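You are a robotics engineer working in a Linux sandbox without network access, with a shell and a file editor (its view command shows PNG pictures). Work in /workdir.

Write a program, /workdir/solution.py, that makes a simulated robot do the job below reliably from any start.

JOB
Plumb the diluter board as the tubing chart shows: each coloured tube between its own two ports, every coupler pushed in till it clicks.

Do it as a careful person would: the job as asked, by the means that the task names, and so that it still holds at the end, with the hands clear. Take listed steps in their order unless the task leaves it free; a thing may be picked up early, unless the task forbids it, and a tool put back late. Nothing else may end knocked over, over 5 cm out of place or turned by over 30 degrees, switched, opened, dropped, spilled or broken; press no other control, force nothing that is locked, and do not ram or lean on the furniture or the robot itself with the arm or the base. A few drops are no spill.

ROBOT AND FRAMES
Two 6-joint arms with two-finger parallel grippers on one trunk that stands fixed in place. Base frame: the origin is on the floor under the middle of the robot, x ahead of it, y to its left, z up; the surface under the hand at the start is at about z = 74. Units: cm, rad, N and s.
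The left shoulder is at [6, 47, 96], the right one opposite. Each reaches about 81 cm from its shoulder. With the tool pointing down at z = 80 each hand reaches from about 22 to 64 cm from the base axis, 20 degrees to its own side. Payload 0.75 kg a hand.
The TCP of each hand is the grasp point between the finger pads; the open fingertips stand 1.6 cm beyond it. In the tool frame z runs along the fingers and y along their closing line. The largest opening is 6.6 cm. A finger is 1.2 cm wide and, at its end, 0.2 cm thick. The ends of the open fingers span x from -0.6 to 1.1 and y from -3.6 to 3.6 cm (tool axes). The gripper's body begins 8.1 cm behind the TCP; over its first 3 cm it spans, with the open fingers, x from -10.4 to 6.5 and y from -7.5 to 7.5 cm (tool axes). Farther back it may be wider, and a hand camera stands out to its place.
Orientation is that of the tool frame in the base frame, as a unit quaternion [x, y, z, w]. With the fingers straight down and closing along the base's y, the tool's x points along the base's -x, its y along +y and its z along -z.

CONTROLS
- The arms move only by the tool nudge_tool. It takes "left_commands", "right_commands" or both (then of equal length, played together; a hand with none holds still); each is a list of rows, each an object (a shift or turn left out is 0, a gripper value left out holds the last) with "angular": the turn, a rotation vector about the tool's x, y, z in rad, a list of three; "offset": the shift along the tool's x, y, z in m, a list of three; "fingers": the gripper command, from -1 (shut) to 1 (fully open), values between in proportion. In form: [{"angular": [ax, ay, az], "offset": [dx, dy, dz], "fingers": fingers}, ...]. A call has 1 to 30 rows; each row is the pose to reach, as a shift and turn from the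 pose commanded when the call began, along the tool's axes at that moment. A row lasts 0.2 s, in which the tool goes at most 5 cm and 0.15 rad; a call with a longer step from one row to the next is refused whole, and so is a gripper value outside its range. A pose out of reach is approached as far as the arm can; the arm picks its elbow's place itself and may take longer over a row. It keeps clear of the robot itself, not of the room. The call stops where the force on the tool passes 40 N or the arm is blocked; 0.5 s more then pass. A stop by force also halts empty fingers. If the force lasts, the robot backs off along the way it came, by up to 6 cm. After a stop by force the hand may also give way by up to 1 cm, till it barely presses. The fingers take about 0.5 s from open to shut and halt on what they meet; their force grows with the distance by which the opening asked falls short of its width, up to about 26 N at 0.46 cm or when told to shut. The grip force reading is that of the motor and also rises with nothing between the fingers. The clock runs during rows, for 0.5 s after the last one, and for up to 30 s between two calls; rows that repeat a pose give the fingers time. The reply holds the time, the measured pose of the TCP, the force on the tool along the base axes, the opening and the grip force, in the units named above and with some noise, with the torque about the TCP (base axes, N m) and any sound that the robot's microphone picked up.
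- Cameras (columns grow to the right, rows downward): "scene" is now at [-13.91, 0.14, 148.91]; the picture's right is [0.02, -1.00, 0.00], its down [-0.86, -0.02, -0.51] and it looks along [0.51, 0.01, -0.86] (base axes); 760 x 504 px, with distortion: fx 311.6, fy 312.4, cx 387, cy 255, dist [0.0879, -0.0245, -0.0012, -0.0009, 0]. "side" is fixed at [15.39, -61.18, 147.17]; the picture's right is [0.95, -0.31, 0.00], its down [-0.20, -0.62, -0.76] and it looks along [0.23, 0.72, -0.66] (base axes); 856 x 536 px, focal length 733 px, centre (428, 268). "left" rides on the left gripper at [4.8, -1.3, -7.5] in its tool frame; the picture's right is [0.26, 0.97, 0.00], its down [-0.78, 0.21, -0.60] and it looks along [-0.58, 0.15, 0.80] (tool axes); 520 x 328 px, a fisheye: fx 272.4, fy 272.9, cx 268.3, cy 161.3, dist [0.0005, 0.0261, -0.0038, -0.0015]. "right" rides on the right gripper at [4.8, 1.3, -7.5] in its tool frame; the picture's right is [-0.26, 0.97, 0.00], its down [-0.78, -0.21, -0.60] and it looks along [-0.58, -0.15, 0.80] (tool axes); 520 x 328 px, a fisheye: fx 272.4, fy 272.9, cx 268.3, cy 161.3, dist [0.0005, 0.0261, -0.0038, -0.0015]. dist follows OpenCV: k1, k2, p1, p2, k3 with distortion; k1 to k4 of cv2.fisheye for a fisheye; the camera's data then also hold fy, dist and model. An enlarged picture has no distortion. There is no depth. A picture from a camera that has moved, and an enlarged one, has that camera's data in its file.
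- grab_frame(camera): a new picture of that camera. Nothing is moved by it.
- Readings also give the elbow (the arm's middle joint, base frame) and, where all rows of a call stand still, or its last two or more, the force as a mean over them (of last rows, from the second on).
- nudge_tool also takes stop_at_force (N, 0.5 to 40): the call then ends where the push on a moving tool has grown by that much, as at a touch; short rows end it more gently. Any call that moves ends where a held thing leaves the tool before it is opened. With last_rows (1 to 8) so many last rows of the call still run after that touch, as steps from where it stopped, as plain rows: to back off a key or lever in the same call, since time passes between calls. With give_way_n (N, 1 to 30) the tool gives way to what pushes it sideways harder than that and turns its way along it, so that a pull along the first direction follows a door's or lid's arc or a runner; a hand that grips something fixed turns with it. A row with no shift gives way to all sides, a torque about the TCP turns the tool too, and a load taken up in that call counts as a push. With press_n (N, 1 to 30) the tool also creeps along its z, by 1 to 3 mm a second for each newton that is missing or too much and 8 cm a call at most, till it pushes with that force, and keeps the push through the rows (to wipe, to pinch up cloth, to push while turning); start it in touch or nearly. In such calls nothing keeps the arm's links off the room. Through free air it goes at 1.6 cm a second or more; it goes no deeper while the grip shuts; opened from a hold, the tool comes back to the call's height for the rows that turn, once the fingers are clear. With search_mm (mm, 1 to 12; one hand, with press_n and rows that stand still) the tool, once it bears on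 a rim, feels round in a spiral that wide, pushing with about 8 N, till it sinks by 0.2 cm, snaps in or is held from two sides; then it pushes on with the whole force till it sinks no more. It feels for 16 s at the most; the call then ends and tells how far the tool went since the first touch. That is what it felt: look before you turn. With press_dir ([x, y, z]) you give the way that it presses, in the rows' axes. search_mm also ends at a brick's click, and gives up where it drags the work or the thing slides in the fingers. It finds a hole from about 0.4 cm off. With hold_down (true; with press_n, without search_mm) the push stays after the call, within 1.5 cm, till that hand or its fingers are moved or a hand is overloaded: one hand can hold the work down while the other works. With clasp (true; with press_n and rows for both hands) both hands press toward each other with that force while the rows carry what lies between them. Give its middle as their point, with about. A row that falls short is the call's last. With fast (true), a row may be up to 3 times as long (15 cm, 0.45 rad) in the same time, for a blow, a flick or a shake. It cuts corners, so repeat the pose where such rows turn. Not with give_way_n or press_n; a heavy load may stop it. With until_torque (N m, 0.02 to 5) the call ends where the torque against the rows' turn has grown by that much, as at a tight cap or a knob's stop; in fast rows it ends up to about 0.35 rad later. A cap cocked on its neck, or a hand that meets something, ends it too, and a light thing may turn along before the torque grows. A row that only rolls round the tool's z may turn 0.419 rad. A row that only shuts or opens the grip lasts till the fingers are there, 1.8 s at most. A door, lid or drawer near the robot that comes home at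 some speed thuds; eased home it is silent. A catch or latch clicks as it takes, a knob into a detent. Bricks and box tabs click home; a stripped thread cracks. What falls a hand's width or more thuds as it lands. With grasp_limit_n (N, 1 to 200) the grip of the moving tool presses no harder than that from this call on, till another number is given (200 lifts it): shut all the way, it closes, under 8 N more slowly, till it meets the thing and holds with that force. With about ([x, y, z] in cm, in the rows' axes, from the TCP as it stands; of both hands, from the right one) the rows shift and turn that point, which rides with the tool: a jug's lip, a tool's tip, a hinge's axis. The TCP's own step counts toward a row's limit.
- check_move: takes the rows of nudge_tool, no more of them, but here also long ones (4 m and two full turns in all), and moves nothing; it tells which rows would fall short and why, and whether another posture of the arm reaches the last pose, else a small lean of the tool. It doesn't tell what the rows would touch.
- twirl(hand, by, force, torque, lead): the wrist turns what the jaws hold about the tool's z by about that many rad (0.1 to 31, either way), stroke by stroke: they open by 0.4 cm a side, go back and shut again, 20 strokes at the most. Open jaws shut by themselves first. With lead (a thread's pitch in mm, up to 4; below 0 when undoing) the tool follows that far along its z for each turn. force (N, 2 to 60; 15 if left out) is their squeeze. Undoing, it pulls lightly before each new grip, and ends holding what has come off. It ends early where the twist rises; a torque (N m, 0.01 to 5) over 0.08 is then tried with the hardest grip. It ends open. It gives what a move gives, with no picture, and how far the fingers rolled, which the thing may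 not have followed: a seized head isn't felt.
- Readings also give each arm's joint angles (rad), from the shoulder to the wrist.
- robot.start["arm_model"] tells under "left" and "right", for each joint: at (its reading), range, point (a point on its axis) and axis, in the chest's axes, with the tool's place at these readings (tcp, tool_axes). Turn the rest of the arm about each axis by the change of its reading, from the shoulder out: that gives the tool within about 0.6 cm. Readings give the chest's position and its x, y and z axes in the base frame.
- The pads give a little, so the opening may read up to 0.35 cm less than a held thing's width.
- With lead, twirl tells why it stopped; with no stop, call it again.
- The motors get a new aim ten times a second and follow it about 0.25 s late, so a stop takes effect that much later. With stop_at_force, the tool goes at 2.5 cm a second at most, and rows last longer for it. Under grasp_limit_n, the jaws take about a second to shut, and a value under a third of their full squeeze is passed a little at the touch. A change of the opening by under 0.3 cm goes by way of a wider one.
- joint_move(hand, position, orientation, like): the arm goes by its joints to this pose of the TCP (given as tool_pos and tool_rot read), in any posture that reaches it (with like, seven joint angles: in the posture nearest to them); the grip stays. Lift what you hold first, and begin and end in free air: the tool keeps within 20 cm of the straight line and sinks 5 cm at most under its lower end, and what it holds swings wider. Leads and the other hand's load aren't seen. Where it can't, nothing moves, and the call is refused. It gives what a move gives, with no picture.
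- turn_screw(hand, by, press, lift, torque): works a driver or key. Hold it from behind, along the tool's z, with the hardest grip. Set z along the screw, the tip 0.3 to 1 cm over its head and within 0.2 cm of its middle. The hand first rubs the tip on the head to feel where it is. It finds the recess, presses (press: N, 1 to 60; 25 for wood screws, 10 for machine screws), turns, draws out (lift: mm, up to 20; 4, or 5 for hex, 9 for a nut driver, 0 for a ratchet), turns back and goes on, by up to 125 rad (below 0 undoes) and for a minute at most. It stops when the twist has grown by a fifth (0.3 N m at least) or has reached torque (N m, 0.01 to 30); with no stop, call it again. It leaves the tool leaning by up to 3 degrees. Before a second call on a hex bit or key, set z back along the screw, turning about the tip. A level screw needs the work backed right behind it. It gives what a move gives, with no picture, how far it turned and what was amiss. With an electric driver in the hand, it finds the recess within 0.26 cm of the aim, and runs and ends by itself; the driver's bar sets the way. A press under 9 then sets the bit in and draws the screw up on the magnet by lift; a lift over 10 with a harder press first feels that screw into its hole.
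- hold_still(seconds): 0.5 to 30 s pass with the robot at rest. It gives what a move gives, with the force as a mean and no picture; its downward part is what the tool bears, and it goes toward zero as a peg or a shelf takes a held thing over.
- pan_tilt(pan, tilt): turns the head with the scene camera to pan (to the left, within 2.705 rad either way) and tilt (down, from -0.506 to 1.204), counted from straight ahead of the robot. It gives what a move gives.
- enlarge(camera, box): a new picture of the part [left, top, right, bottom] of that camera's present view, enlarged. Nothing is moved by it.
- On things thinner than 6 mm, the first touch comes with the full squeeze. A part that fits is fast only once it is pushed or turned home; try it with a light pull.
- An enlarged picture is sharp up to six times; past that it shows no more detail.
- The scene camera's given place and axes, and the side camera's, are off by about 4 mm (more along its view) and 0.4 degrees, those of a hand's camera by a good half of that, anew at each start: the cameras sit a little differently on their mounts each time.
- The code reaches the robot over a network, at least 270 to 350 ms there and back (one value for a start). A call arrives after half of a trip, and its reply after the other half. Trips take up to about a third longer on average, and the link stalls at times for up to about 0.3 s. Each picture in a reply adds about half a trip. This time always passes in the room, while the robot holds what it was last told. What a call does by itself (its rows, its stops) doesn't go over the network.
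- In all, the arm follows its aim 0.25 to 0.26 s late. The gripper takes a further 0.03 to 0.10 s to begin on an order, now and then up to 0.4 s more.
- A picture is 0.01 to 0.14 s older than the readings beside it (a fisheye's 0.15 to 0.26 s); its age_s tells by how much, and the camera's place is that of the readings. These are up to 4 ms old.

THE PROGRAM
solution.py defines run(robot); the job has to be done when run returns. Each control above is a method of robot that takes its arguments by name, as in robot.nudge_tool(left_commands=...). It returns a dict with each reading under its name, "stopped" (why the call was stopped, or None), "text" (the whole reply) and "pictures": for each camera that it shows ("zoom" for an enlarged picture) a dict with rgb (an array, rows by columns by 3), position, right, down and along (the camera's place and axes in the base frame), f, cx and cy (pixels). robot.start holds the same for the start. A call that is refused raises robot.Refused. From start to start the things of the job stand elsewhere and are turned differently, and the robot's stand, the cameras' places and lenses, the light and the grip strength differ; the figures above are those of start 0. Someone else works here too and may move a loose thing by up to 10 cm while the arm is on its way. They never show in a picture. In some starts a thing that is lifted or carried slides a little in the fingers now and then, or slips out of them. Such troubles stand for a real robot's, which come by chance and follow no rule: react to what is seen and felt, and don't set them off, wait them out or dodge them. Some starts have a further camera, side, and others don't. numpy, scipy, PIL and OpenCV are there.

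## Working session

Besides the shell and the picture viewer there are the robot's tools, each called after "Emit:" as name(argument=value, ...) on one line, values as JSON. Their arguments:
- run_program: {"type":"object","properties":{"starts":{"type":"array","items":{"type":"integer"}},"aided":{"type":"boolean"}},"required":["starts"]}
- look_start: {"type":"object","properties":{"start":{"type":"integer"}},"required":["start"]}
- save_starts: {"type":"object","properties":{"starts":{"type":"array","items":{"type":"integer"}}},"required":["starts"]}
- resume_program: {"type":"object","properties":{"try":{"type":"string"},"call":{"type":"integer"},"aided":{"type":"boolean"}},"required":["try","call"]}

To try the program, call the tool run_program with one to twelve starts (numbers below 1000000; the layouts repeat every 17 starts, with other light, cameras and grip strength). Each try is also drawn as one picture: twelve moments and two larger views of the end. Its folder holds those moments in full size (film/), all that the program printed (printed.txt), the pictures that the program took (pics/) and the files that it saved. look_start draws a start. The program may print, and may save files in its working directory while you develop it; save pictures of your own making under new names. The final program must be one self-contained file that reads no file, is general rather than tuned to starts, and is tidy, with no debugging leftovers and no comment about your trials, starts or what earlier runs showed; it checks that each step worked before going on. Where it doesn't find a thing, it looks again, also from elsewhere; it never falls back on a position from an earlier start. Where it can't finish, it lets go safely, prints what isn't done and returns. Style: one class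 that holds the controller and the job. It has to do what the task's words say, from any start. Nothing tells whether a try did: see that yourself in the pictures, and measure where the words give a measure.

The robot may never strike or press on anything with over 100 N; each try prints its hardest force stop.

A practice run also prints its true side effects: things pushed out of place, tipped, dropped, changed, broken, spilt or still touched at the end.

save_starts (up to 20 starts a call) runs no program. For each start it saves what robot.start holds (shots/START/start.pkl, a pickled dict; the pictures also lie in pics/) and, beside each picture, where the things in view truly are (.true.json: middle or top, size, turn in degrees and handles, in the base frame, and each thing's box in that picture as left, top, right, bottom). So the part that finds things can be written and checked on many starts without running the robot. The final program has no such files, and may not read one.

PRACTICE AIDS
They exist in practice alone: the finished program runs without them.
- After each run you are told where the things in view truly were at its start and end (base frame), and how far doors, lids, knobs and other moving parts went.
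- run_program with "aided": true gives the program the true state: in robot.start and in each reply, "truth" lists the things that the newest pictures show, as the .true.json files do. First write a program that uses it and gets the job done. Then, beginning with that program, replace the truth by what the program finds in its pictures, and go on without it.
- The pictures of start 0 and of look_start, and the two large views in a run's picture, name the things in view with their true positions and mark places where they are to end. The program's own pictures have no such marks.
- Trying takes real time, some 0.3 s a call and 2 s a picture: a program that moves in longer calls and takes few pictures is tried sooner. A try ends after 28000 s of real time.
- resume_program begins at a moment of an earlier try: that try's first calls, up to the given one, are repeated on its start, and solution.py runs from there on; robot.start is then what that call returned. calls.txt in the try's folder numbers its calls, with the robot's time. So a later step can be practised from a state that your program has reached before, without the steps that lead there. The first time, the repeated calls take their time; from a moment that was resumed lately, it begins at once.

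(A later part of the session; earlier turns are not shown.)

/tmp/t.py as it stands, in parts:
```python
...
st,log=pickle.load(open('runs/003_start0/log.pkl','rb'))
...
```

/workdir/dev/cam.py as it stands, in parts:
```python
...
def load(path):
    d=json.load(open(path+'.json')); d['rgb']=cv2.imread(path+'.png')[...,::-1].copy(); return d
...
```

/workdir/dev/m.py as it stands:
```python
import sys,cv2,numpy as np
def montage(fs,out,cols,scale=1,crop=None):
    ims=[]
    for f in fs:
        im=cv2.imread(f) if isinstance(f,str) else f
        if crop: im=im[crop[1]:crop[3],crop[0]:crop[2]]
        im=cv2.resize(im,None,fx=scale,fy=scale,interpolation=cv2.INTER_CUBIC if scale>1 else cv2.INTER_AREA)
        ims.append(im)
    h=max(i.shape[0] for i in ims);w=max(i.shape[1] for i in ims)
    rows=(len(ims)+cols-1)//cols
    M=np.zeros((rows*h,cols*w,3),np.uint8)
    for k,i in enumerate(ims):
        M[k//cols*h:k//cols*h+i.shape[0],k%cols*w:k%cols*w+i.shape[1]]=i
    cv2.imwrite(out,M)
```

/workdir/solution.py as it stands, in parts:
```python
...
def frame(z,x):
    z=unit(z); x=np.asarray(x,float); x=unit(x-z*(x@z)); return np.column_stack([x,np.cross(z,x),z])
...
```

View /workdir/view/a.png

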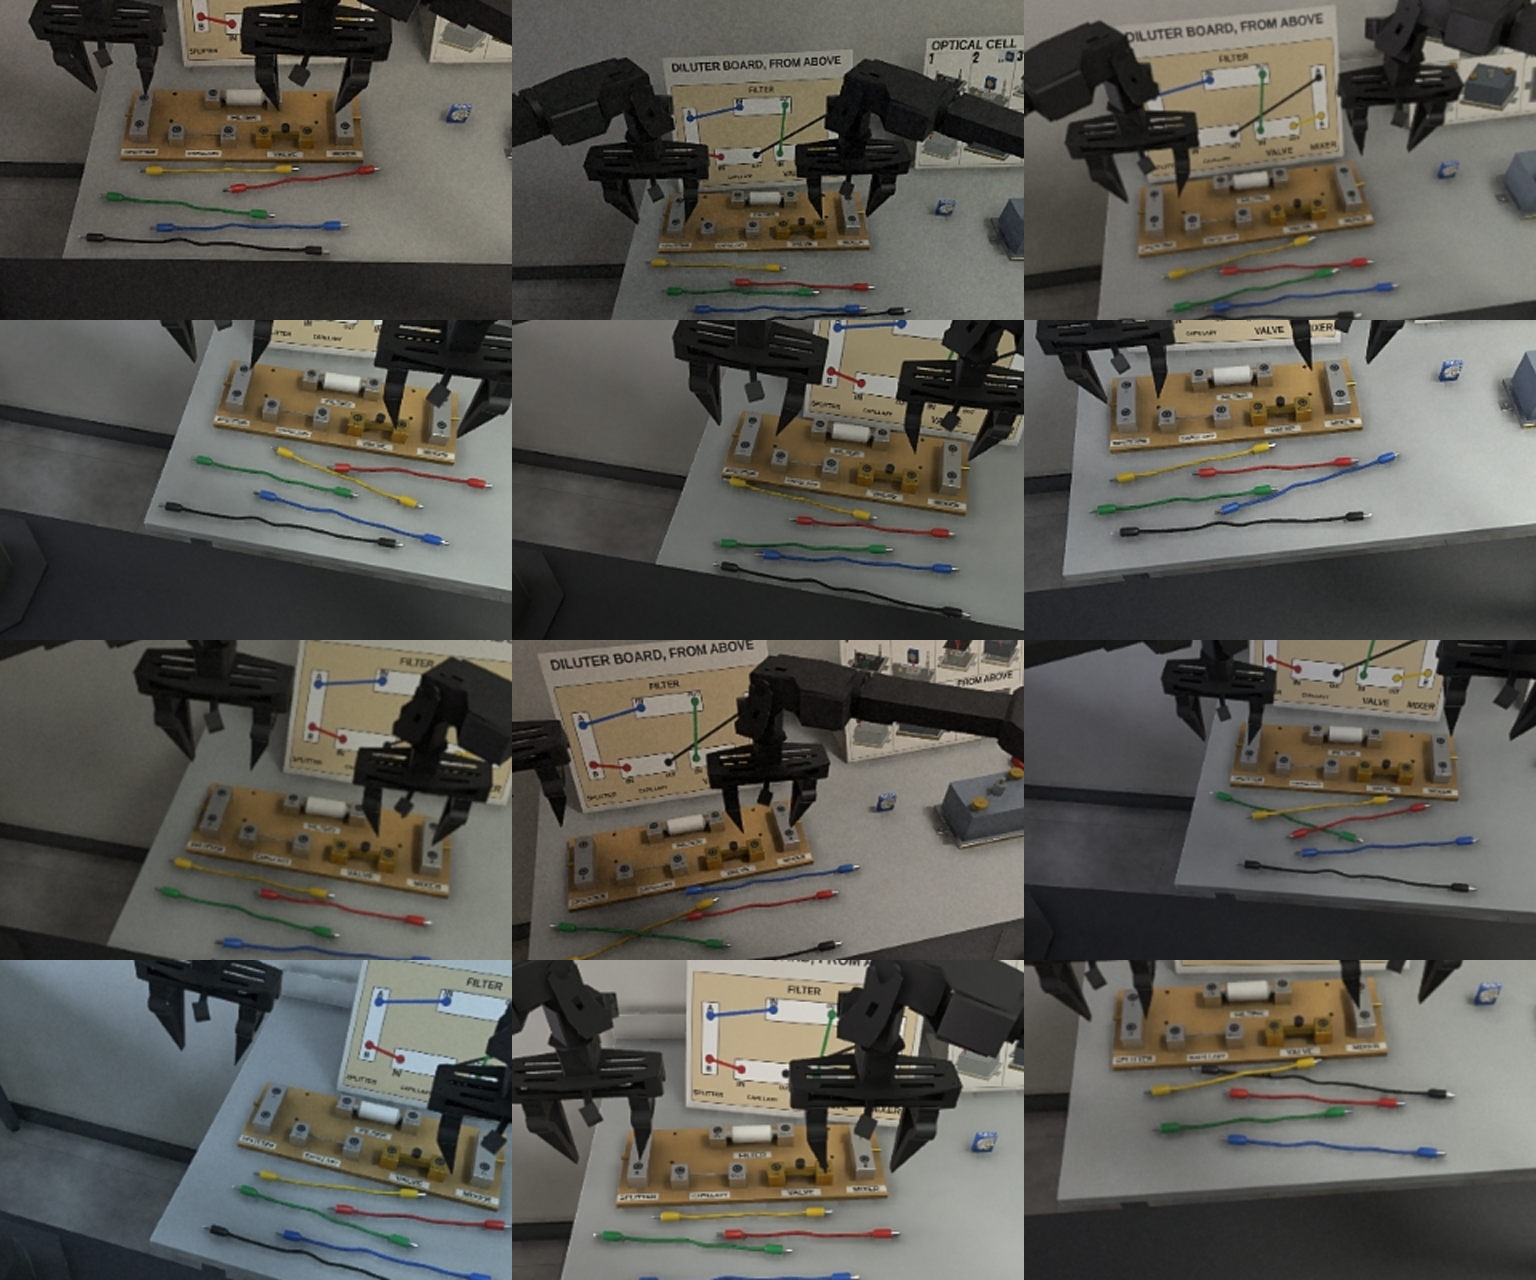

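```bash
cd /workdir; python3 -c "
import pickle,numpy as np
np.set_printoptions(precision=2,suppress=True,linewidth=200)
for i in range(17):
    s=pickle.load(open(f'shots/{i}/start.pkl','rb'))
    c=s['pictures']['scene']
    print(i,s['chest position'],s['head pan, tilt'],c['position'],round(c['f']),s['left_tool_pos'],s['right_tool_pos'],list(s['pictures']), round(s['pictures']['left']['f']))
print(s.keys()); print(s['arm_model']['left']); print(s['text']); print({k:v for k,v in s['pictures']['left'].items() if k!='rgb'})
"; cat runs/008_start0/printed.txt | tail -40 | cut -c1-330
```

```text
0 [0.0, -0.01, 95.99] [0.021, 1.038] [-13.91   0.14 148.91] 312 [36.06, 20.91, 100.2] [28.52, -4.29, 105.66] ['scene', 'right', 'left', 'side'] 272
1 [0.0, -0.0, 96.0] [-0.037, 0.827] [-12.69  -0.3  150.48] 280 [31.96, 14.96, 103.1] [33.4, -11.21, 101.98] ['scene', 'right', 'left', 'side'] 272
2 [-0.01, 0.01, 96.01] [-0.173, 0.89] [-13.13  -1.33 149.98] 305 [33.86, 9.62, 100.84] [35.1, -22.63, 103.52] ['scene', 'right', 'left', 'side'] 272
3 [-0.02, 0.02, 95.98] [0.202, 1.07] [-14.25   1.33 148.7 ] 312 [31.88, 15.35, 106.65] [27.39, -9.15, 105.53] ['scene', 'right', 'left', 'side'] 272
4 [0.02, 0.0, 96.0] [0.197, 1.021] [-13.94   1.35 149.02] 310 [26.4, 11.77, 106.8] [33.7, -10.37, 99.56] ['scene', 'right', 'left', 'side'] 272
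5 [0.0, -0.01, 95.99] [-0.126, 1.066] [-14.15  -0.82 148.72] 329 [39.16, 14.09, 96.96] [33.08, -12.32, 105.58] ['scene', 'right', 'left', 'side'] 272
6 [-0.0, 0.01, 96.02] [0.216, 0.908] [-13.29   1.63 149.85] 341 [31.09, 16.83, 109.29] [34.8, -5.16, 96.9] ['scene', 'right', 'left', 'side'] 272
7 [0.02, 0.0, 95.99] [-0.241, 0.911] [-13.35  -1.8  149.83] 311 [30.92, 17.23, 108.79] [33.48, -11.04, 99.41] ['scene', 'right', 'left', 'side'] 272
8 [-0.0, 0.01, 95.99] [0.087, 1.018] [-13.81   0.59 149.04] 300 [38.82, 15.12, 97.02] [30.21, -18.37, 109.56] ['scene', 'right', 'left', 'side'] 272
9 [-0.01, -0.0, 96.0] [0.323, 0.908] [-13.49   2.42 149.82] 351 [33.48, 25.06, 108.24] [27.89, -7.21, 104.8] ['scene', 'right', 'left', 'side'] 272
10 [0.01, 0.01, 95.99] [-0.047, 0.857] [-12.64  -0.38 150.  ] 365 [31.63, 15.68, 104.77] [26.87, -10.53, 107.45] ['scene', 'right', 'left', 'side'] 272
11 [-0.01, 0.01, 95.99] [-0.073, 1.065] [-14.1   -0.48 148.74] 357 [38.19, 16.63, 97.02] [32.02, -14.84, 103.14] ['scene', 'right', 'left', 'side'] 272
12 [0.01, 0.0, 96.0] [-0.267, 0.942] [-13.53  -1.97 149.54] 367 [42.3, 24.26, 100.32] [33.16, -11.99, 103.51] ['scene', 'right', 'left', 'side'] 272
13 [-0.01, -0.01, 96.02] [-0.166, 0.808] [-12.7   -1.33 150.63] 294 [34.51, 7.08, 99.24] [34.87, -22.99, 106.02] ['scene', 'right', 'left', 'side'] 272
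14 [-0.01, -0.01, 96.01] [0.171, 1.04] [-14.02   1.15 148.89] 376 [34.29, 8.27, 103.06] [35.86, -21.24, 104.49] ['scene', 'right', 'left', 'side'] 272
15 [0.01, -0.01, 96.01] [-0.187, 1.019] [-13.91  -1.28 149.04] 287 [32.41, 14.07, 104.23] [37.31, -18.58, 100.46] ['scene', 'right', 'left', 'side'] 272
16 [0.01, 0.0, 96.01] [-0.037, 0.843] [-12.77  -0.29 150.35] 386 [33.4, 11.29, 102.41] [31.28, -16.36, 109.43] ['scene', 'right', 'left', 'side'] 272
dict_keys(['stopped', 'text', 't', 'left_tool_pos', 'left_tool_rot', 'left_contact_force', 'left_wrist_torque', 'left_grip_width', 'left_finger_force', 'left_joint angles', 'left_elbow', 'right_tool_pos', 'right_tool_rot', 'right_contact_force', 'right_wrist_torque', 'right_grip_width', 'right_finger_force', 'right_joint angles', 'right_elbow', 'chest position', 'chest axes', 'head pan, tilt', 'pictures', 'arm_model'])
{'at': [0.91543, 0.32987, 0.00017, 1.2432, 0.00175, 1.58511, 0.91071], 'range': [[-3.05433, 3.05433], [-1.81514, 1.22173], [0.0, 0.0], [0.03491, 3.10669], [-3.05433, 3.05433], [-1.8326, 2.19911], [-3.05433, 3.05433]], 'point': [[6.0, 47.0, -4.8], [6.0, 47.0, 0.0], [6.0, 47.0, 0.0], [15.36, 34.83, 26.45], [27.55, 18.97, 26.41], [33.64, 11.04, 26.39], [33.52, 11.17, 15.91]], 'axis': [[0.0, 0.0, -1.0], [0.7928, 0.6095, 0.0], [0.0, 0.0, 0.0], [0.7928, 0.6095, 0.0], [-0.6095, 0.7928, 0.0022], [0.7928, 0.6095, -0.0017], [0.0115, -0.0121, 0.9999]], 'slides': [False, False, False, False, False, False, False], 'tcp': [33.42, 11.29, 6.42], 'tool_axes': [[-0.9999, 0.0038, 0.0107], [0.0039, 0.9999, 0.012], [-0.0107, 0.0121, -0.9999]]}
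t: 0.0
left_tool_pos: [33.4, 11.29, 102.41]
left_tool_rot: [0.002, 1.0, 0.006, -0.005]
left_contact_force: [0.1, -0.3, 0.1]
left_wrist_torque: [-0.03, 0.01, 0.01]
left_grip_width: 6.59
left_finger_force: 0.1
left_joint angles: [0.915, 0.33, 0.0, 1.243, 0.002, 1.585, 0.911]
left_elbow: [15.29, 34.79, 122.52]
right_tool_pos: [31.28, -16.36, 109.43]
right_tool_rot: [-0.002, 1.0, -0.005, -0.004]
right_contact_force: [0.6, 0.4, -0.6]
right_wrist_torque: [-0.01, 0.05, -0.02]
right_grip_width: 6.59
right_finger_force: 0.0
right_joint angles: [0.881, 0.148, 0.0, 1.267, 0.0, 1.74, 0.876]
right_elbow: [12.6, -38.99, 124.79]
chest position: [0.01, 0.0, 96.01]
chest axes: [[1.0, 0.0004, 0.0], [-0.0004, 1.0, 0.0], [0.0, 0.0, 1.0]]
head pan, tilt: [-0.037, 0.843]
{'position': array([ 28.84,   9.99, 109.87]), 'right': array([-0.25,  0.97,  0.01]), 'down': array([0.78, 0.2 , 0.59]), 'along': array([ 0.57,  0.16, -0.81]), 'f': 272.4, 'cx': 268.3, 'cy': 161.3, 'fy': 272.9, 'dist': array([ 0.  ,  0.03, -0.  , -0.  ]), 'model': 'fisheye', 'age_s': 0.175}
[15]  t=25.7 left p=[46.42 18.97 81.11] z=[-0.06 -0.79 -0.61] x=[ 0.05  0.61 -0.79] F=[1.4, 0.2, 1.4] w=1.28 ff=26.2 q=[0.288, 0.675, 0.0, 1.733, 1.208, 0.97, -2.229] stop=None pics=[]
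     err [ 0.07 -0.13  0.16] [-0.09 -0.2   0.14]
    T green coupler [46.6, 17.9, 80.5] -72.0 1 [78.4, 82.6]
    T green coupler [40.2, 1.2, 75.8] -87.0 39 [73.5, 78.0]
[18]  t=28.1 left p=[46.29 19.05 80.62] z=[-0.07 -0.78 -0.62] x=[ 0.05  0.61 -0.79] F=[-1.0, 0.4, 3.6] w=1.28 ff=26.1 q=[0.286, 0.684, 0.0, 1.735, 1.211, 0.969, -2.236] stop=None pics=[]
   >> ['left_mean force: [0.46, 0.07, 2.75]', 'right_mean force: [1.38, 0.37, 0.3]']
{'name': 'green coupler', 'centre': [46.5, 18.0, 80.0], 'size': [1.5, 1.5, 4.2], 'yaw': -72.0, 'tilt': 1, 'foot_top_z': [77.9, 82.1]}
[19]  t=29.5 left p=[46.37 19.12 80.5 ] z=[-0.06 -0.79 -0.61] x=[ 0.05  0.61 -0.79] F=[-0.2, -1.5, 3.6] w=1.28 ff=25.6 q=[0.284, 0.689, 0.0, 1.735, 1.218, 0.969, -2.246] stop=None pics=[]
   >> ['left_mean force: [0.02, -0.12, 3.66]', 'right_mean force: [1.17, 0.67, 0.32]']
{'name': 'green coupler', 'centre': [46.6, 18.1, 79.9], 'size': [1.5, 1.5, 4.2], 'yaw': -72.0, 'tilt': 1, 'foot_top_z': [77.8, 82.0]}
[20]  t=31.0 left p=[46.39 19.13 80.31] z=[-0.06 -0.79 -0.61] x=[ 0.05  0.61 -0.79] F=[-1.6, 1.7, 5.7] w=1.28 ff=25.4 q=[0.283, 0.695, 0.0, 1.735, 1.225, 0.967, -2.253] stop=None pics=[]
   >> ['left_mean force: [-0.22, 0.7, 5.07]', 'right_mean force: [1.14, 0.19, 0.36]']
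{'name': 'green coupler', 'centre': [46.6, 18.1, 79.7], 'size': [1.5, 1.5, 4.2], 'yaw': -72.0, 'tilt': 1, 'foot_top_z': [77.6, 81.8]}
[21]  t=32.4 left p=[46.37 19.11 79.98] z=[-0.06 -0.79 -0.61] x=[ 0.05  0.61 -0.79] F=[-0.8, 0.3, 6.0] w=1.28 ff=25.7 q=[0.283, 0.703, 0.0, 1.735, 1.232, 0.965, -2.262] stop=None pics=[]
   >> ['left_mean force: [-0.79, 0.5, 5.59]', 'right_mean force: [0.73, 0.29, 0.07]']
{'name': 'green coupler', 'centre': [46.6, 18.1, 79.4], 'size': [1.5, 1.5, 4.2], 'yaw': -72.0, 'tilt': 1, 'foot_top_z': [77.3, 81.5]}
[22]  t=33.9 left p=[46.39 19.13 79.82] z=[-0.07 -0.79 -0.61] x=[ 0.05  0.61 -0.79] F=[-4.6, 3.1, 9.2] w=1.28 ff=26.3 q=[0.283, 0.707, 0.0, 1.733, 1.234, 0.965, -2.265] stop=None pics=[]
   >> ['left_mean force: [-4.46, 2.12, 8.97]', 'right_mean force: [1.11, 0.23, 0.12]']
{'name': 'green coupler', 'centre': [46.6, 18.1, 79.2], 'size': [1.5, 1.5, 4.2], 'yaw': -72.0, 'tilt': 1, 'foot_top_z': [77.1, 81.4]}
[23]  t=35.3 left p=[46.37 19.13 79.72] z=[-0.06 -0.79 -0.61] x=[ 0.05  0.61 -0.79] F=[-5.5, 3.5, 11.9] w=1.28 ff=26.1 q=[0.281, 0.712, 0.0, 1.733, 1.239, 0.967, -2.269] stop=None pics=[]
   >> ['left_mean force: [-5.1, 3.55, 12.1]', 'right_mean force: [0.88, 0.49, 0.2]']
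{'name': 'green coupler', 'centre': [46.6, 18.1, 79.1], 'size': [1.5, 1.5, 4.2], 'yaw': -72.0, 'tilt': 1, 'foot_top_z': [77.0, 81.3]}
[24]  t=36.7 left p=[46.41 19.15 79.44] z=[-0.06 -0.79 -0.6 ] x=[ 0.04  0.6  -0.8 ] F=[-3.5, 3.3, 10.8] w=1.28 ff=26.4 q=[0.281, 0.719, 0.0, 1.733, 1.246, 0.965, -2.279] stop=None pics=[]
   >> ['left_mean force: [-3.73, 3.35, 11.37]', 'right_mean force: [0.9, 0.11, 0.09]']
{'name': 'green coupler', 'centre': [46.6, 18.1, 78.9], 'size': [1.5, 1.5, 4.2], 'yaw': -72.0, 'tilt': 2, 'foot_top_z': [76.7, 81.0]}
[25]  t=38.2 left p=[46.42 19.15 79.43] z=[-0.06 -0.8  -0.6 ] x=[ 0.04  0.6  -0.8 ] F=[-7.0, 6.4, 17.2] w=1.28 ff=26.1 q=[0.279, 0.721, 0.0, 1.733, 1.25, 0.967, -2.279] stop=None pics=[]
   >> ['left_mean force: [-6.66, 5.72, 16.1]', 'right_mean force: [0.54, 0.5, 0.1]', 'heard: snap']
{'name': 'green coupler', 'centre': [46.6, 18.1, 78.9], 'size': [1.5, 1.5, 4.2], 'yaw': -72.0, 'tilt': 2, 'foot_top_z': [76.7, 81.0]}
[26]  t=39.6 left p=[46.43 19.16 79.41] z=[-0.06 -0.8  -0.6 ] x=[ 0.04  0.6  -0.8 ] F=[-8.9, 7.5, 20.7] w=1.28 ff=26.2 q=[0.279, 0.723, 0.0, 1.731, 1.253, 0.972, -2.281] stop=None pics=[]
   >> ['left_mean force: [-7.75, 7.09, 19.93]', 'right_mean force: [0.71, 0.5, 0.15]']
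{'name': 'green coupler', 'centre': [46.6, 18.1, 78.9], 'size': [1.5, 1.5, 4.2], 'yaw': -72.0, 'tilt': 2, 'foot_top_z': [76.7, 81.0]}
[27]  t=41.0 left p=[46.44 19.16 79.4 ] z=[-0.06 -0.8  -0.6 ] x=[ 0.04  0.6  -0.8 ] F=[-9.1, 8.5, 23.4] w=1.29 ff=26.1 q=[0.278, 0.724, 0.0, 1.731, 1.258, 0.974, -2.283] stop=None pics=[]
   >> ['left_mean force: [-9.84, 8.0, 23.58]', 'right_mean force: [0.85, 0.48, 0.23]']
{'name': 'green coupler', 'centre': [46.6, 18.1, 78.9], 'size': [1.5, 1.5, 4.2], 'yaw': -72.0, 'tilt': 2, 'foot_top_z': [76.7, 81.0]}
[28]  t=42.5 left p=[46.45 19.17 79.39] z=[-0.06 -0.8  -0.59] x=[ 0.03  0.59 -0.8 ] F=[-15.5, 10.4, 28.0] w=1.29 ff=25.4 q=[0.276, 0.726, 0.0, 1.731, 1.26, 0.977, -2.283] stop=None pics=[]
   >> ['left_mean force: [-14.79, 10.47, 27.33]', 'right_mean force: [0.61, 0.59, 0.11]']
{'name': 'green coupler', 'centre': [46.6, 18.1, 78.9], 'size': [1.5, 1.5, 4.2], 'yaw': -72.0, 'tilt': 2, 'foot_top_z': [76.7, 81.0]}
[29]  t=43.9 left p=[46.44 19.15 79.39] z=[-0.07 -0.8  -0.59] x=[ 0.03  0.59 -0.81] F=[-17.6, 13.0, 32.1] w=1.29 ff=25.9 q=[0.276, 0.728, 0.0, 1.73, 1.262, 0.981, -2.285] stop=None pics=[]
   >> ['left_mean force: [-17.35, 12.75, 31.79]', 'right_mean force: [0.86, 0.13, 0.17]']
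{'name': 'green coupler', 'centre': [46.6, 18.1, 78.9], 'size': [1.5, 1.5, 4.2], 'yaw': -72.0, 'tilt': 2, 'foot_top_z': [76.7, 81.0]}
```

```bash
cd /workdir; python3 -c "
import sys; sys.path.insert(0,'dev')
from m import montage
import glob
fs=sorted(glob.glob('runs/009_start0/pics/*zoom.png'))+sorted(glob.glob('runs/008_start0/pics/*zoom.png'))
print(fs)
montage(fs,'view/a.png',3,0.9,(0,0,560,520))
"
```

```text
['runs/009_start0/pics/008_zoom.png', 'runs/009_start0/pics/010_zoom.png', 'runs/009_start0/pics/012_zoom.png', 'runs/008_start0/pics/009_zoom.png', 'runs/008_start0/pics/020_zoom.png', 'runs/008_start0/pics/021_zoom.png', 'runs/008_start0/pics/038_zoom.png']
```

View /workdir/view/a.png

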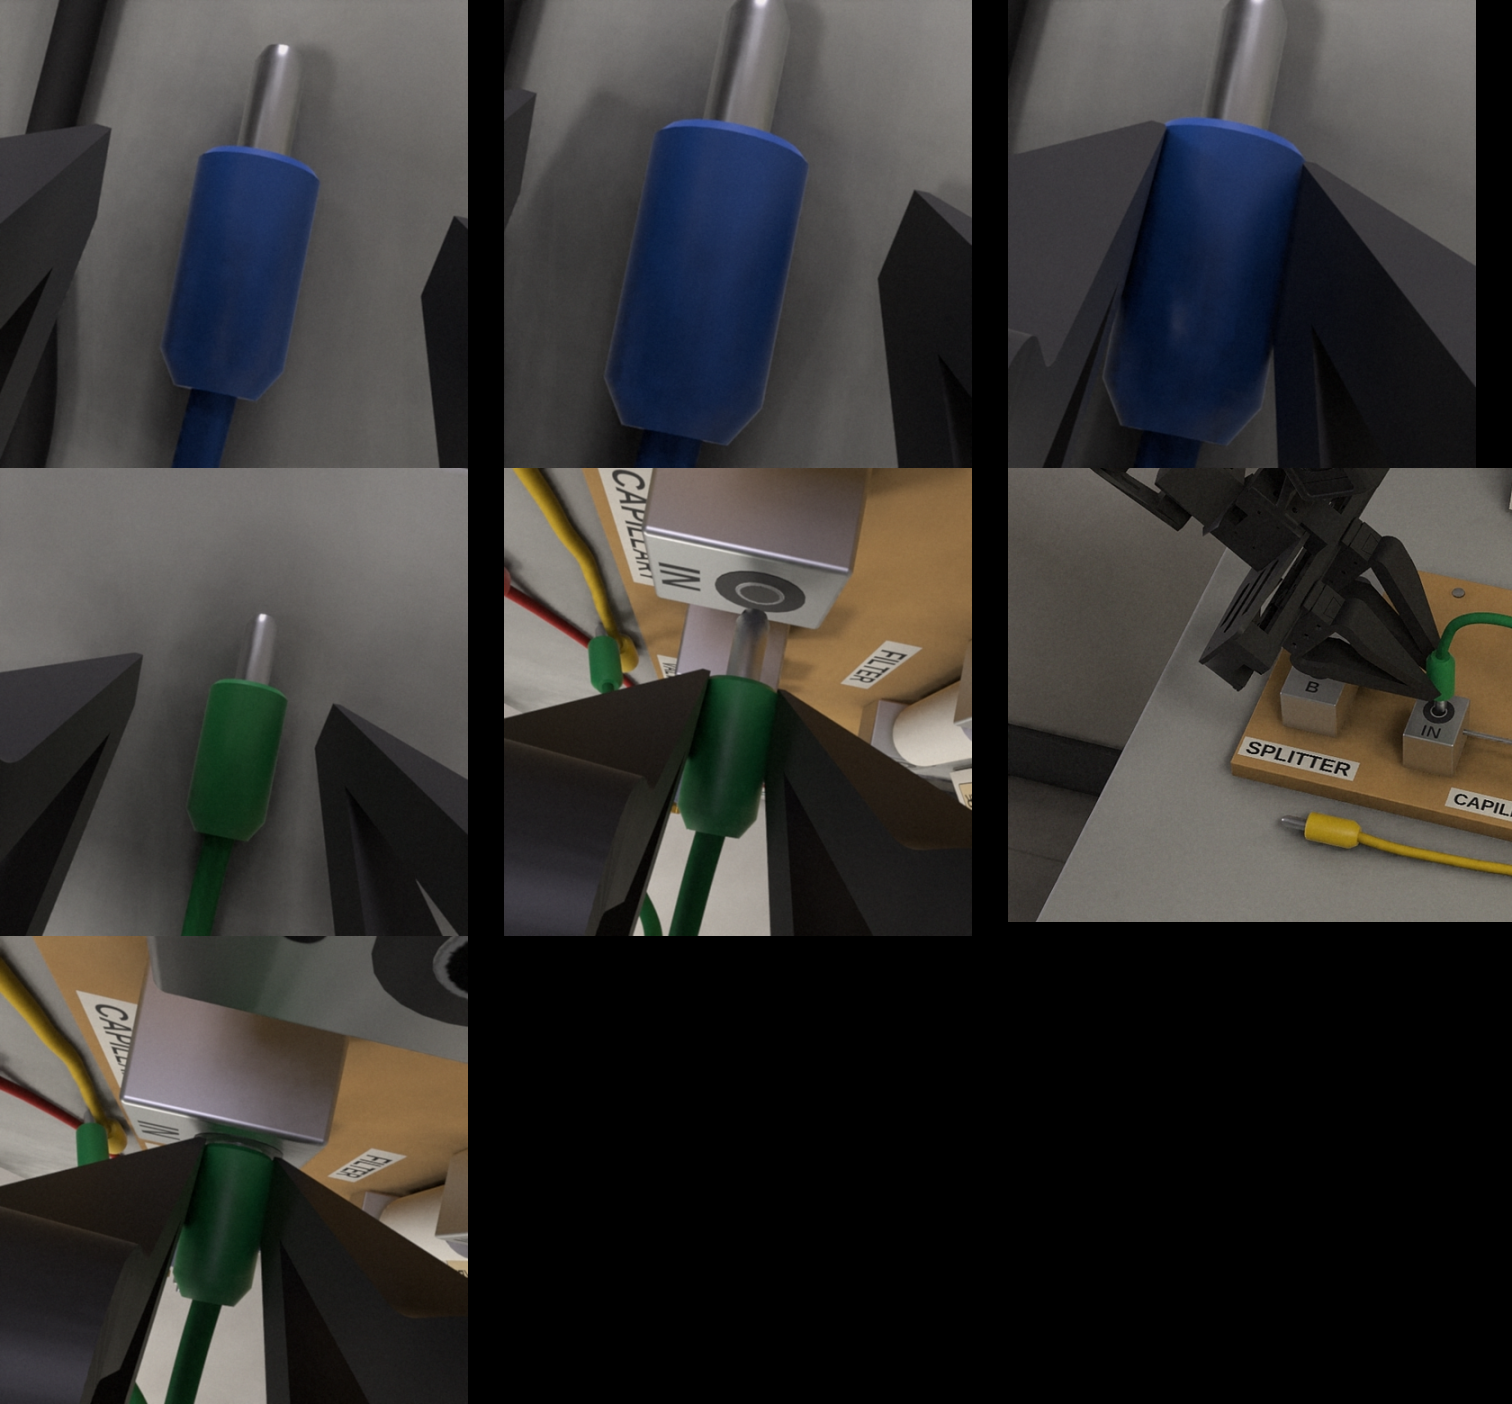

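```bash
mkdir -p /workdir/src && cd /workdir/src && cat > a_geom.py <<'EOF'
"""Plumb the diluter board as its tubing chart shows.

Lengths are in cm and angles in rad. A pose is a 4 x 4 matrix in the base frame. A coupler is
a pair (centre, axis), its axis pointing from the tube to the steel stem.
"""
import cv2
import numpy as np
from scipy.spatial.transform import Rotation

UP = np.array([0.0, 0.0, 1.0])
SIDE = {"left": 1, "right": -1}
TABLE_Z = 74.0

# The board, in its own frame (x away from the robot, y to the left, z as in the base frame).
PORTS = {
    "splitter A": (3.2, 19.0), "splitter B": (-3.2, 19.0),
    "filter in": (4.8, 6.0), "filter out": (4.8, -6.0),
    "capillary in": (-4.4, 12.0), "capillary out": (-4.4, 2.5),
    "valve in": (-4.4, -4.0), "valve out": (-4.4, -12.0),
    "mixer A": (3.2, -19.0), "mixer B": (-3.2, -19.0),
}
PORT_XY = np.array(list(PORTS.values()))
PORT_Z = 78.1
RING_RADIUS = 0.83


# ---------------------------------------------------------------- geometry

def unit(vector):
    vector = np.asarray(vector, float)
    return vector / np.linalg.norm(vector, axis=-1, keepdims=True)


def distance(a, b):
    return float(np.linalg.norm(np.subtract(a, b)))


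def angle_between(a, b):
    return float(np.arccos(np.clip(unit(a) @ unit(b), -1, 1)))


def level(heading):
    return np.array([np.cos(heading), np.sin(heading), 0.0])


def heading_of(vector):
    return float(np.arctan2(vector[1], vector[0]))


def wrapped(angle):
    return (angle + np.pi) % (2 * np.pi) - np.pi


def turn(rotvec):
    return cv2.Rodrigues(np.asarray(rotvec, float))[0]


def rotvec_of(pose):
    return Rotation.from_matrix(pose[:3, :3]).as_rotvec()


def axes(z, x):
    """The rotation with this z axis whose x axis is nearest to x."""
    z = unit(z)
    x = unit(x - z * np.dot(x, z))
    return np.column_stack([x, np.cross(z, x), z])


def pose_of(position, rotation):
    pose = np.eye(4)
    pose[:3, :3], pose[:3, 3] = rotation, position
    return pose


def shifted(pose, shift):
    return pose_of(pose[:3, 3] + shift, pose[:3, :3])


def inverse(pose):
    return pose_of(-pose[:3, :3].T @ pose[:3, 3], pose[:3, :3].T)


def carry(pose, points):
    return np.asarray(points, float) @ pose[:3, :3].T + pose[:3, 3]


def straight(start, end, stride=3.0, swing=0.1):
    """Evenly spaced poses from start (left out) to end."""
    shift, spin = end[:3, 3] - start[:3, 3], rotvec_of(inverse(start) @ end)
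    count = int(max(np.linalg.norm(shift) / stride, np.linalg.norm(spin) / swing)) + 1
    return [pose_of(start[:3, 3] + shift * part, start[:3, :3] @ turn(spin * part))
            for part in np.arange(1, count + 1) / count]


# ---------------------------------------------------------------- the arms

UPPER_ARM, FOREARM, HAND = np.hypot(30, 6), 30.0, 20.0
ELBOW_OFFSET = np.arctan2(6, 30)
FLANGE = np.array([[0.0, 0, 1], [0, 1, 0], [-1, 0, 0]])
JOINTS_LOW = np.array([-2.9, -1.7, 0.15, -2.85, 0.25, -2.9])
JOINTS_HIGH = np.array([2.9, 1.17, 2.95, 2.85, 2.1, 2.9])


def shoulder(hand):
    return np.array([6.0, 47.0 * SIDE[hand], 96.0])


def tool_at(hand, joints):
    """Forward kinematics."""
    sign = -SIDE[hand]
    swivel = turn([0, 0, sign * joints[0]])
    elbow = shoulder(hand) + swivel @ turn([0, joints[1] + ELBOW_OFFSET, 0]) @ UP * UPPER_ARM
    forearm = swivel @ turn([0, joints[1] + joints[2] - np.pi / 2, 0])
    flange = (forearm @ turn([sign * joints[3], 0, 0]) @ turn([0, joints[4], 0])
              @ turn([sign * joints[5], 0, 0]))
    return pose_of(elbow + forearm[:, 0] * FOREARM + flange[:, 0] * HAND, flange @ FLANGE)


def joints_for(hand, pose):
    """Inverse kinematics, elbow up and wrist unflipped; beyond reach the arm is stretched."""
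    sign = -SIDE[hand]
    wrist = pose[:3, 3] - pose[:3, 2] * HAND - shoulder(hand)
    span = np.linalg.norm(wrist)
    swivel, rise = heading_of(wrist), np.arcsin(wrist[2] / span)
    difference = UPPER_ARM ** 2 - FOREARM ** 2
    upper = rise + np.arccos(np.clip((span ** 2 + difference) / (2 * UPPER_ARM * span), -1, 1))
    fore = np.arccos(np.clip((span ** 2 - difference) / (2 * FOREARM * span), -1, 1)) - rise
    lift = np.pi / 2 - upper - ELBOW_OFFSET
    rest = (turn([0, 0, swivel]) @ turn([0, fore, 0])).T @ pose[:3, :3] @ FLANGE.T
    return np.array([sign * swivel, lift, fore + np.pi / 2 - lift,
                     sign * np.arctan2(rest[1, 0], -rest[2, 0]),
                     np.arccos(np.clip(rest[0, 0], -1, 1)),
                     sign * np.arctan2(rest[0, 1], rest[0, 2])])


def joint_margin(joints):
    return float(np.min(np.minimum(joints - JOINTS_LOW, JOINTS_HIGH - joints)))


def by_joints(hand, start, end):
    """Poses from start (left out) to end, the joints turning in proportion."""
    first, last = joints_for(hand, start), joints_for(hand, end)
    count = int(np.abs(last - first).max() / 0.1) + 1
    while True:
        path = [tool_at(hand, joints) for joints in np.linspace(first, last, count + 1)]
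        if all(len(straight(a, b, 4.0, 0.11)) == 1 for a, b in zip(path, path[1:])):
            return path[1:]
        count += max(1, count // 8)


# ---------------------------------------------------------------- cameras

def camera_pose(picture):
    left, _, right = np.linalg.svd(
        np.column_stack([picture["right"], picture["down"], picture["along"]]))
    return pose_of(picture["position"], left @ right)


def project(picture, points):
    """Pixels of base-frame points, as the picture would show them without distortion."""
    local = carry(picture["view"], points)
    depth = np.maximum(local[..., 2:], 0.1)
    return local[..., :2] / depth * picture["f"] + [picture["cx"], picture["cy"]]


def sight(picture, pixels):
    """Unit directions, in the base frame, in which the camera sees these pixels."""
    flat = (np.asarray(pixels, float) - [picture["cx"], picture["cy"]]) / picture["f"]
    local = np.concatenate([flat, np.ones_like(flat[..., :1])], axis=-1)
    return unit(local @ picture["view"][:3, :3])


def at_height(picture, pixels, z):
    rays = sight(picture, pixels)
    return picture["eye"] + rays * (z - picture["eye"][2]) / rays[..., 2:]


def sample(image, pixels):
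    return cv2.remap(image, pixels.astype(np.float32), None, cv2.INTER_LINEAR,
                     borderMode=cv2.BORDER_REPLICATE)
EOF
cat > ../dev/sv1.py <<'EOF'
import pickle
np.set_printoptions(precision=2, suppress=True, linewidth=200)
class X:
    def __init__(s,robot):
        s.robot=robot; s.state=dict(robot.start); s.log=[]
    def call(s,name,tag='',**k):
        o=getattr(s.robot,name)(**k); s.state.update(o)
        s.log.append((name,tag,k,dict(s.state,pictures={c:dict(p) for c,p in o.get('pictures',{}).items()}))); return o
    def tool(s,h): return pose_of(s.state[h+'_tool_pos'],Rotation.from_quat(s.state[h+'_tool_rot']).as_matrix())
    def follow(s,h,path,opening=None,**k):
        origin=s.tool(h)
        while path:
            rows=[]
            for pose in path[:30]:
                step=inverse(origin)@pose; w=rotvec_of(step)
                if np.linalg.norm(w)>2.0: break
                rows.append({'offset':list(step[:3,3]/100),'angular':list(w)})
            if opening is not None: rows[0]['fingers']=opening/3.3-1
            o=s.call('nudge_tool',**{h+'_commands':rows},**k)
            if o['stopped']: print('STOP',o['stopped']); return o
            origin,path=path[len(rows)-1],path[len(rows):]
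        e=inverse(origin)@s.tool(h); print(h,'err',s.tool(h)[:3,3]-origin[:3,3],np.degrees(rotvec_of(e)),joints_for(h,s.tool(h)))
        return o
    def go(s,h,T,**k): return s.follow(h,by_joints(h,s.tool(h),T),**k)
    def line(s,h,T,**k): return s.follow(h,straight(s.tool(h),T),**k)
def pickR(s,t):
    s=unit(s); t=np.radians(t)
    return axes(np.sin(t)*s-np.cos(t)*UP, np.cos(t)*s+np.sin(t)*UP)
def insR(az,a):
    h=level(np.radians(az));a=np.radians(a)
    return axes(np.sin(a)*h-np.cos(a)*UP,-np.cos(a)*h-np.sin(a)*UP)
def run(robot):
    x=X(robot)
    park={h:pose_of([30,45*SIDE[h],102],axes(-UP,level(np.pi))) for h in SIDE}
    for h in SIDE: x.go(h,park[h],opening=3.6)
    x.call('pan_tilt',pan=0,tilt=0.85)
    c=robot.start['pictures']['scene']; f=c['f']
    def box(w,v0,v1): return [c['cx']-w*f,c['cy']+v0*f,c['cx']+w*f,c['cy']+v1*f]
    x.call('enlarge','table',camera='scene',box=box(0.52,-0.25,0.44))
    x.call('enlarge','chart',camera='scene',box=box(0.33,-0.44,0.0))
    T=x.state['truth']
    orange=None
    for h,cols in [('left',['black','yellow']),('right',['black','red'])]:
        for col in cols:
            cs=sorted([np.array(t['centre']) for t in T if t['name']==col+' coupler'],key=lambda p:-p[1]*SIDE[h])
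            if len(cs)<2: print('missing',col); continue
            s=unit(cs[0]-cs[1]); R=pickR(s,38)
            P=pose_of(cs[0]-0.6*s-R[:,2]*1.6-R[:,0]*0.55+[0,0,5.0],R)
            if joint_margin(joints_for(h,shifted(P,5*UP)))<0 or joint_margin(joints_for(h,P))<0: print('unreach',h,col); continue
            x.go(h,shifted(P,8*UP)); x.line(h,P)
            x.call('enlarge','look '+col,camera=h,box=[138,0,398,260])
            x.line(h,shifted(P,8*UP))
        P=pose_of([48,12*SIDE[h],85.5],insR(-80*SIDE[h],52))
        x.go(h,shifted(P,12*UP)); x.line(h,P)
        x.call('enlarge','port',camera=h,box=[108,0,428,320])
        x.line(h,shifted(P,12*UP))
        x.go(h,park[h])
    pickle.dump((robot.start,x.log),open('log.pkl','wb'))
EOF
cd /workdir; cat src/a_geom.py dev/sv1.py > solution.py; python3 -c "
exec(open('solution.py').read())
import pickle
for i in range(3):
    s=pickle.load(open(f'shots/{i}/start.pkl','rb'))
    for h in SIDE:
        T=pose_of(s[h+'_tool_pos'],Rotation.from_quat(s[h+'_tool_rot']).as_matrix())
        q=joints_for(h,T); print(q,s[h+'_joint angles'],np.abs(tool_at(h,q)-T).max())
for h in SIDE:
    P=pose_of([48,12*SIDE[h],85.5],insR(-80*SIDE[h],52)); print(joints_for(h,P),joints_for(h,shifted(P,12*UP)))
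    A=pose_of([30,20*SIDE[h],88],pickR([0,SIDE[h],0],38)); p=by_joints(h,A,shifted(P,12*UP)); print(len(p),min(t[2,3] for t in p))
"
```

```text
[0.71 0.15 1.57 0.   1.44 0.71] [0.714, 0.155, 0.0, 1.567, 0.002, 1.436, 0.712] 1.4210854715202004e-14
[ 1.09  0.48  0.89 -0.    1.78  1.08] [1.086, 0.482, 0.0, 0.894, 0.0, 1.784, 1.08] 2.220446049250313e-14
[0.89 0.19 1.42 0.   1.54 0.89] [0.888, 0.192, 0.0, 1.421, 0.002, 1.545, 0.885] 3.552713678800501e-15
[ 0.92  0.33  1.26 -0.    1.57  0.91] [0.918, 0.33, 0.0, 1.258, -0.002, 1.567, 0.911] 1.0658141036401503e-14
[0.93 0.39 1.2  0.   1.56 0.93] [0.929, 0.393, 0.0, 1.201, 0.003, 1.566, 0.925] 1.0658141036401503e-14
[0.7  0.08 1.56 0.   1.52 0.7 ] [0.698, 0.079, 0.0, 1.557, 0.0, 1.522, 0.695] 1.4210854715202004e-14
[ 0.46  0.58  1.72  1.34  0.71 -1.97] [ 0.46  0.37  1.62  1.04  0.83 -1.55]
18 86.5880675910421
[ 0.46  0.58  1.72  1.34  0.71 -1.97] [ 0.46  0.37  1.62  1.04  0.83 -1.55]
18 86.5880675910421
```

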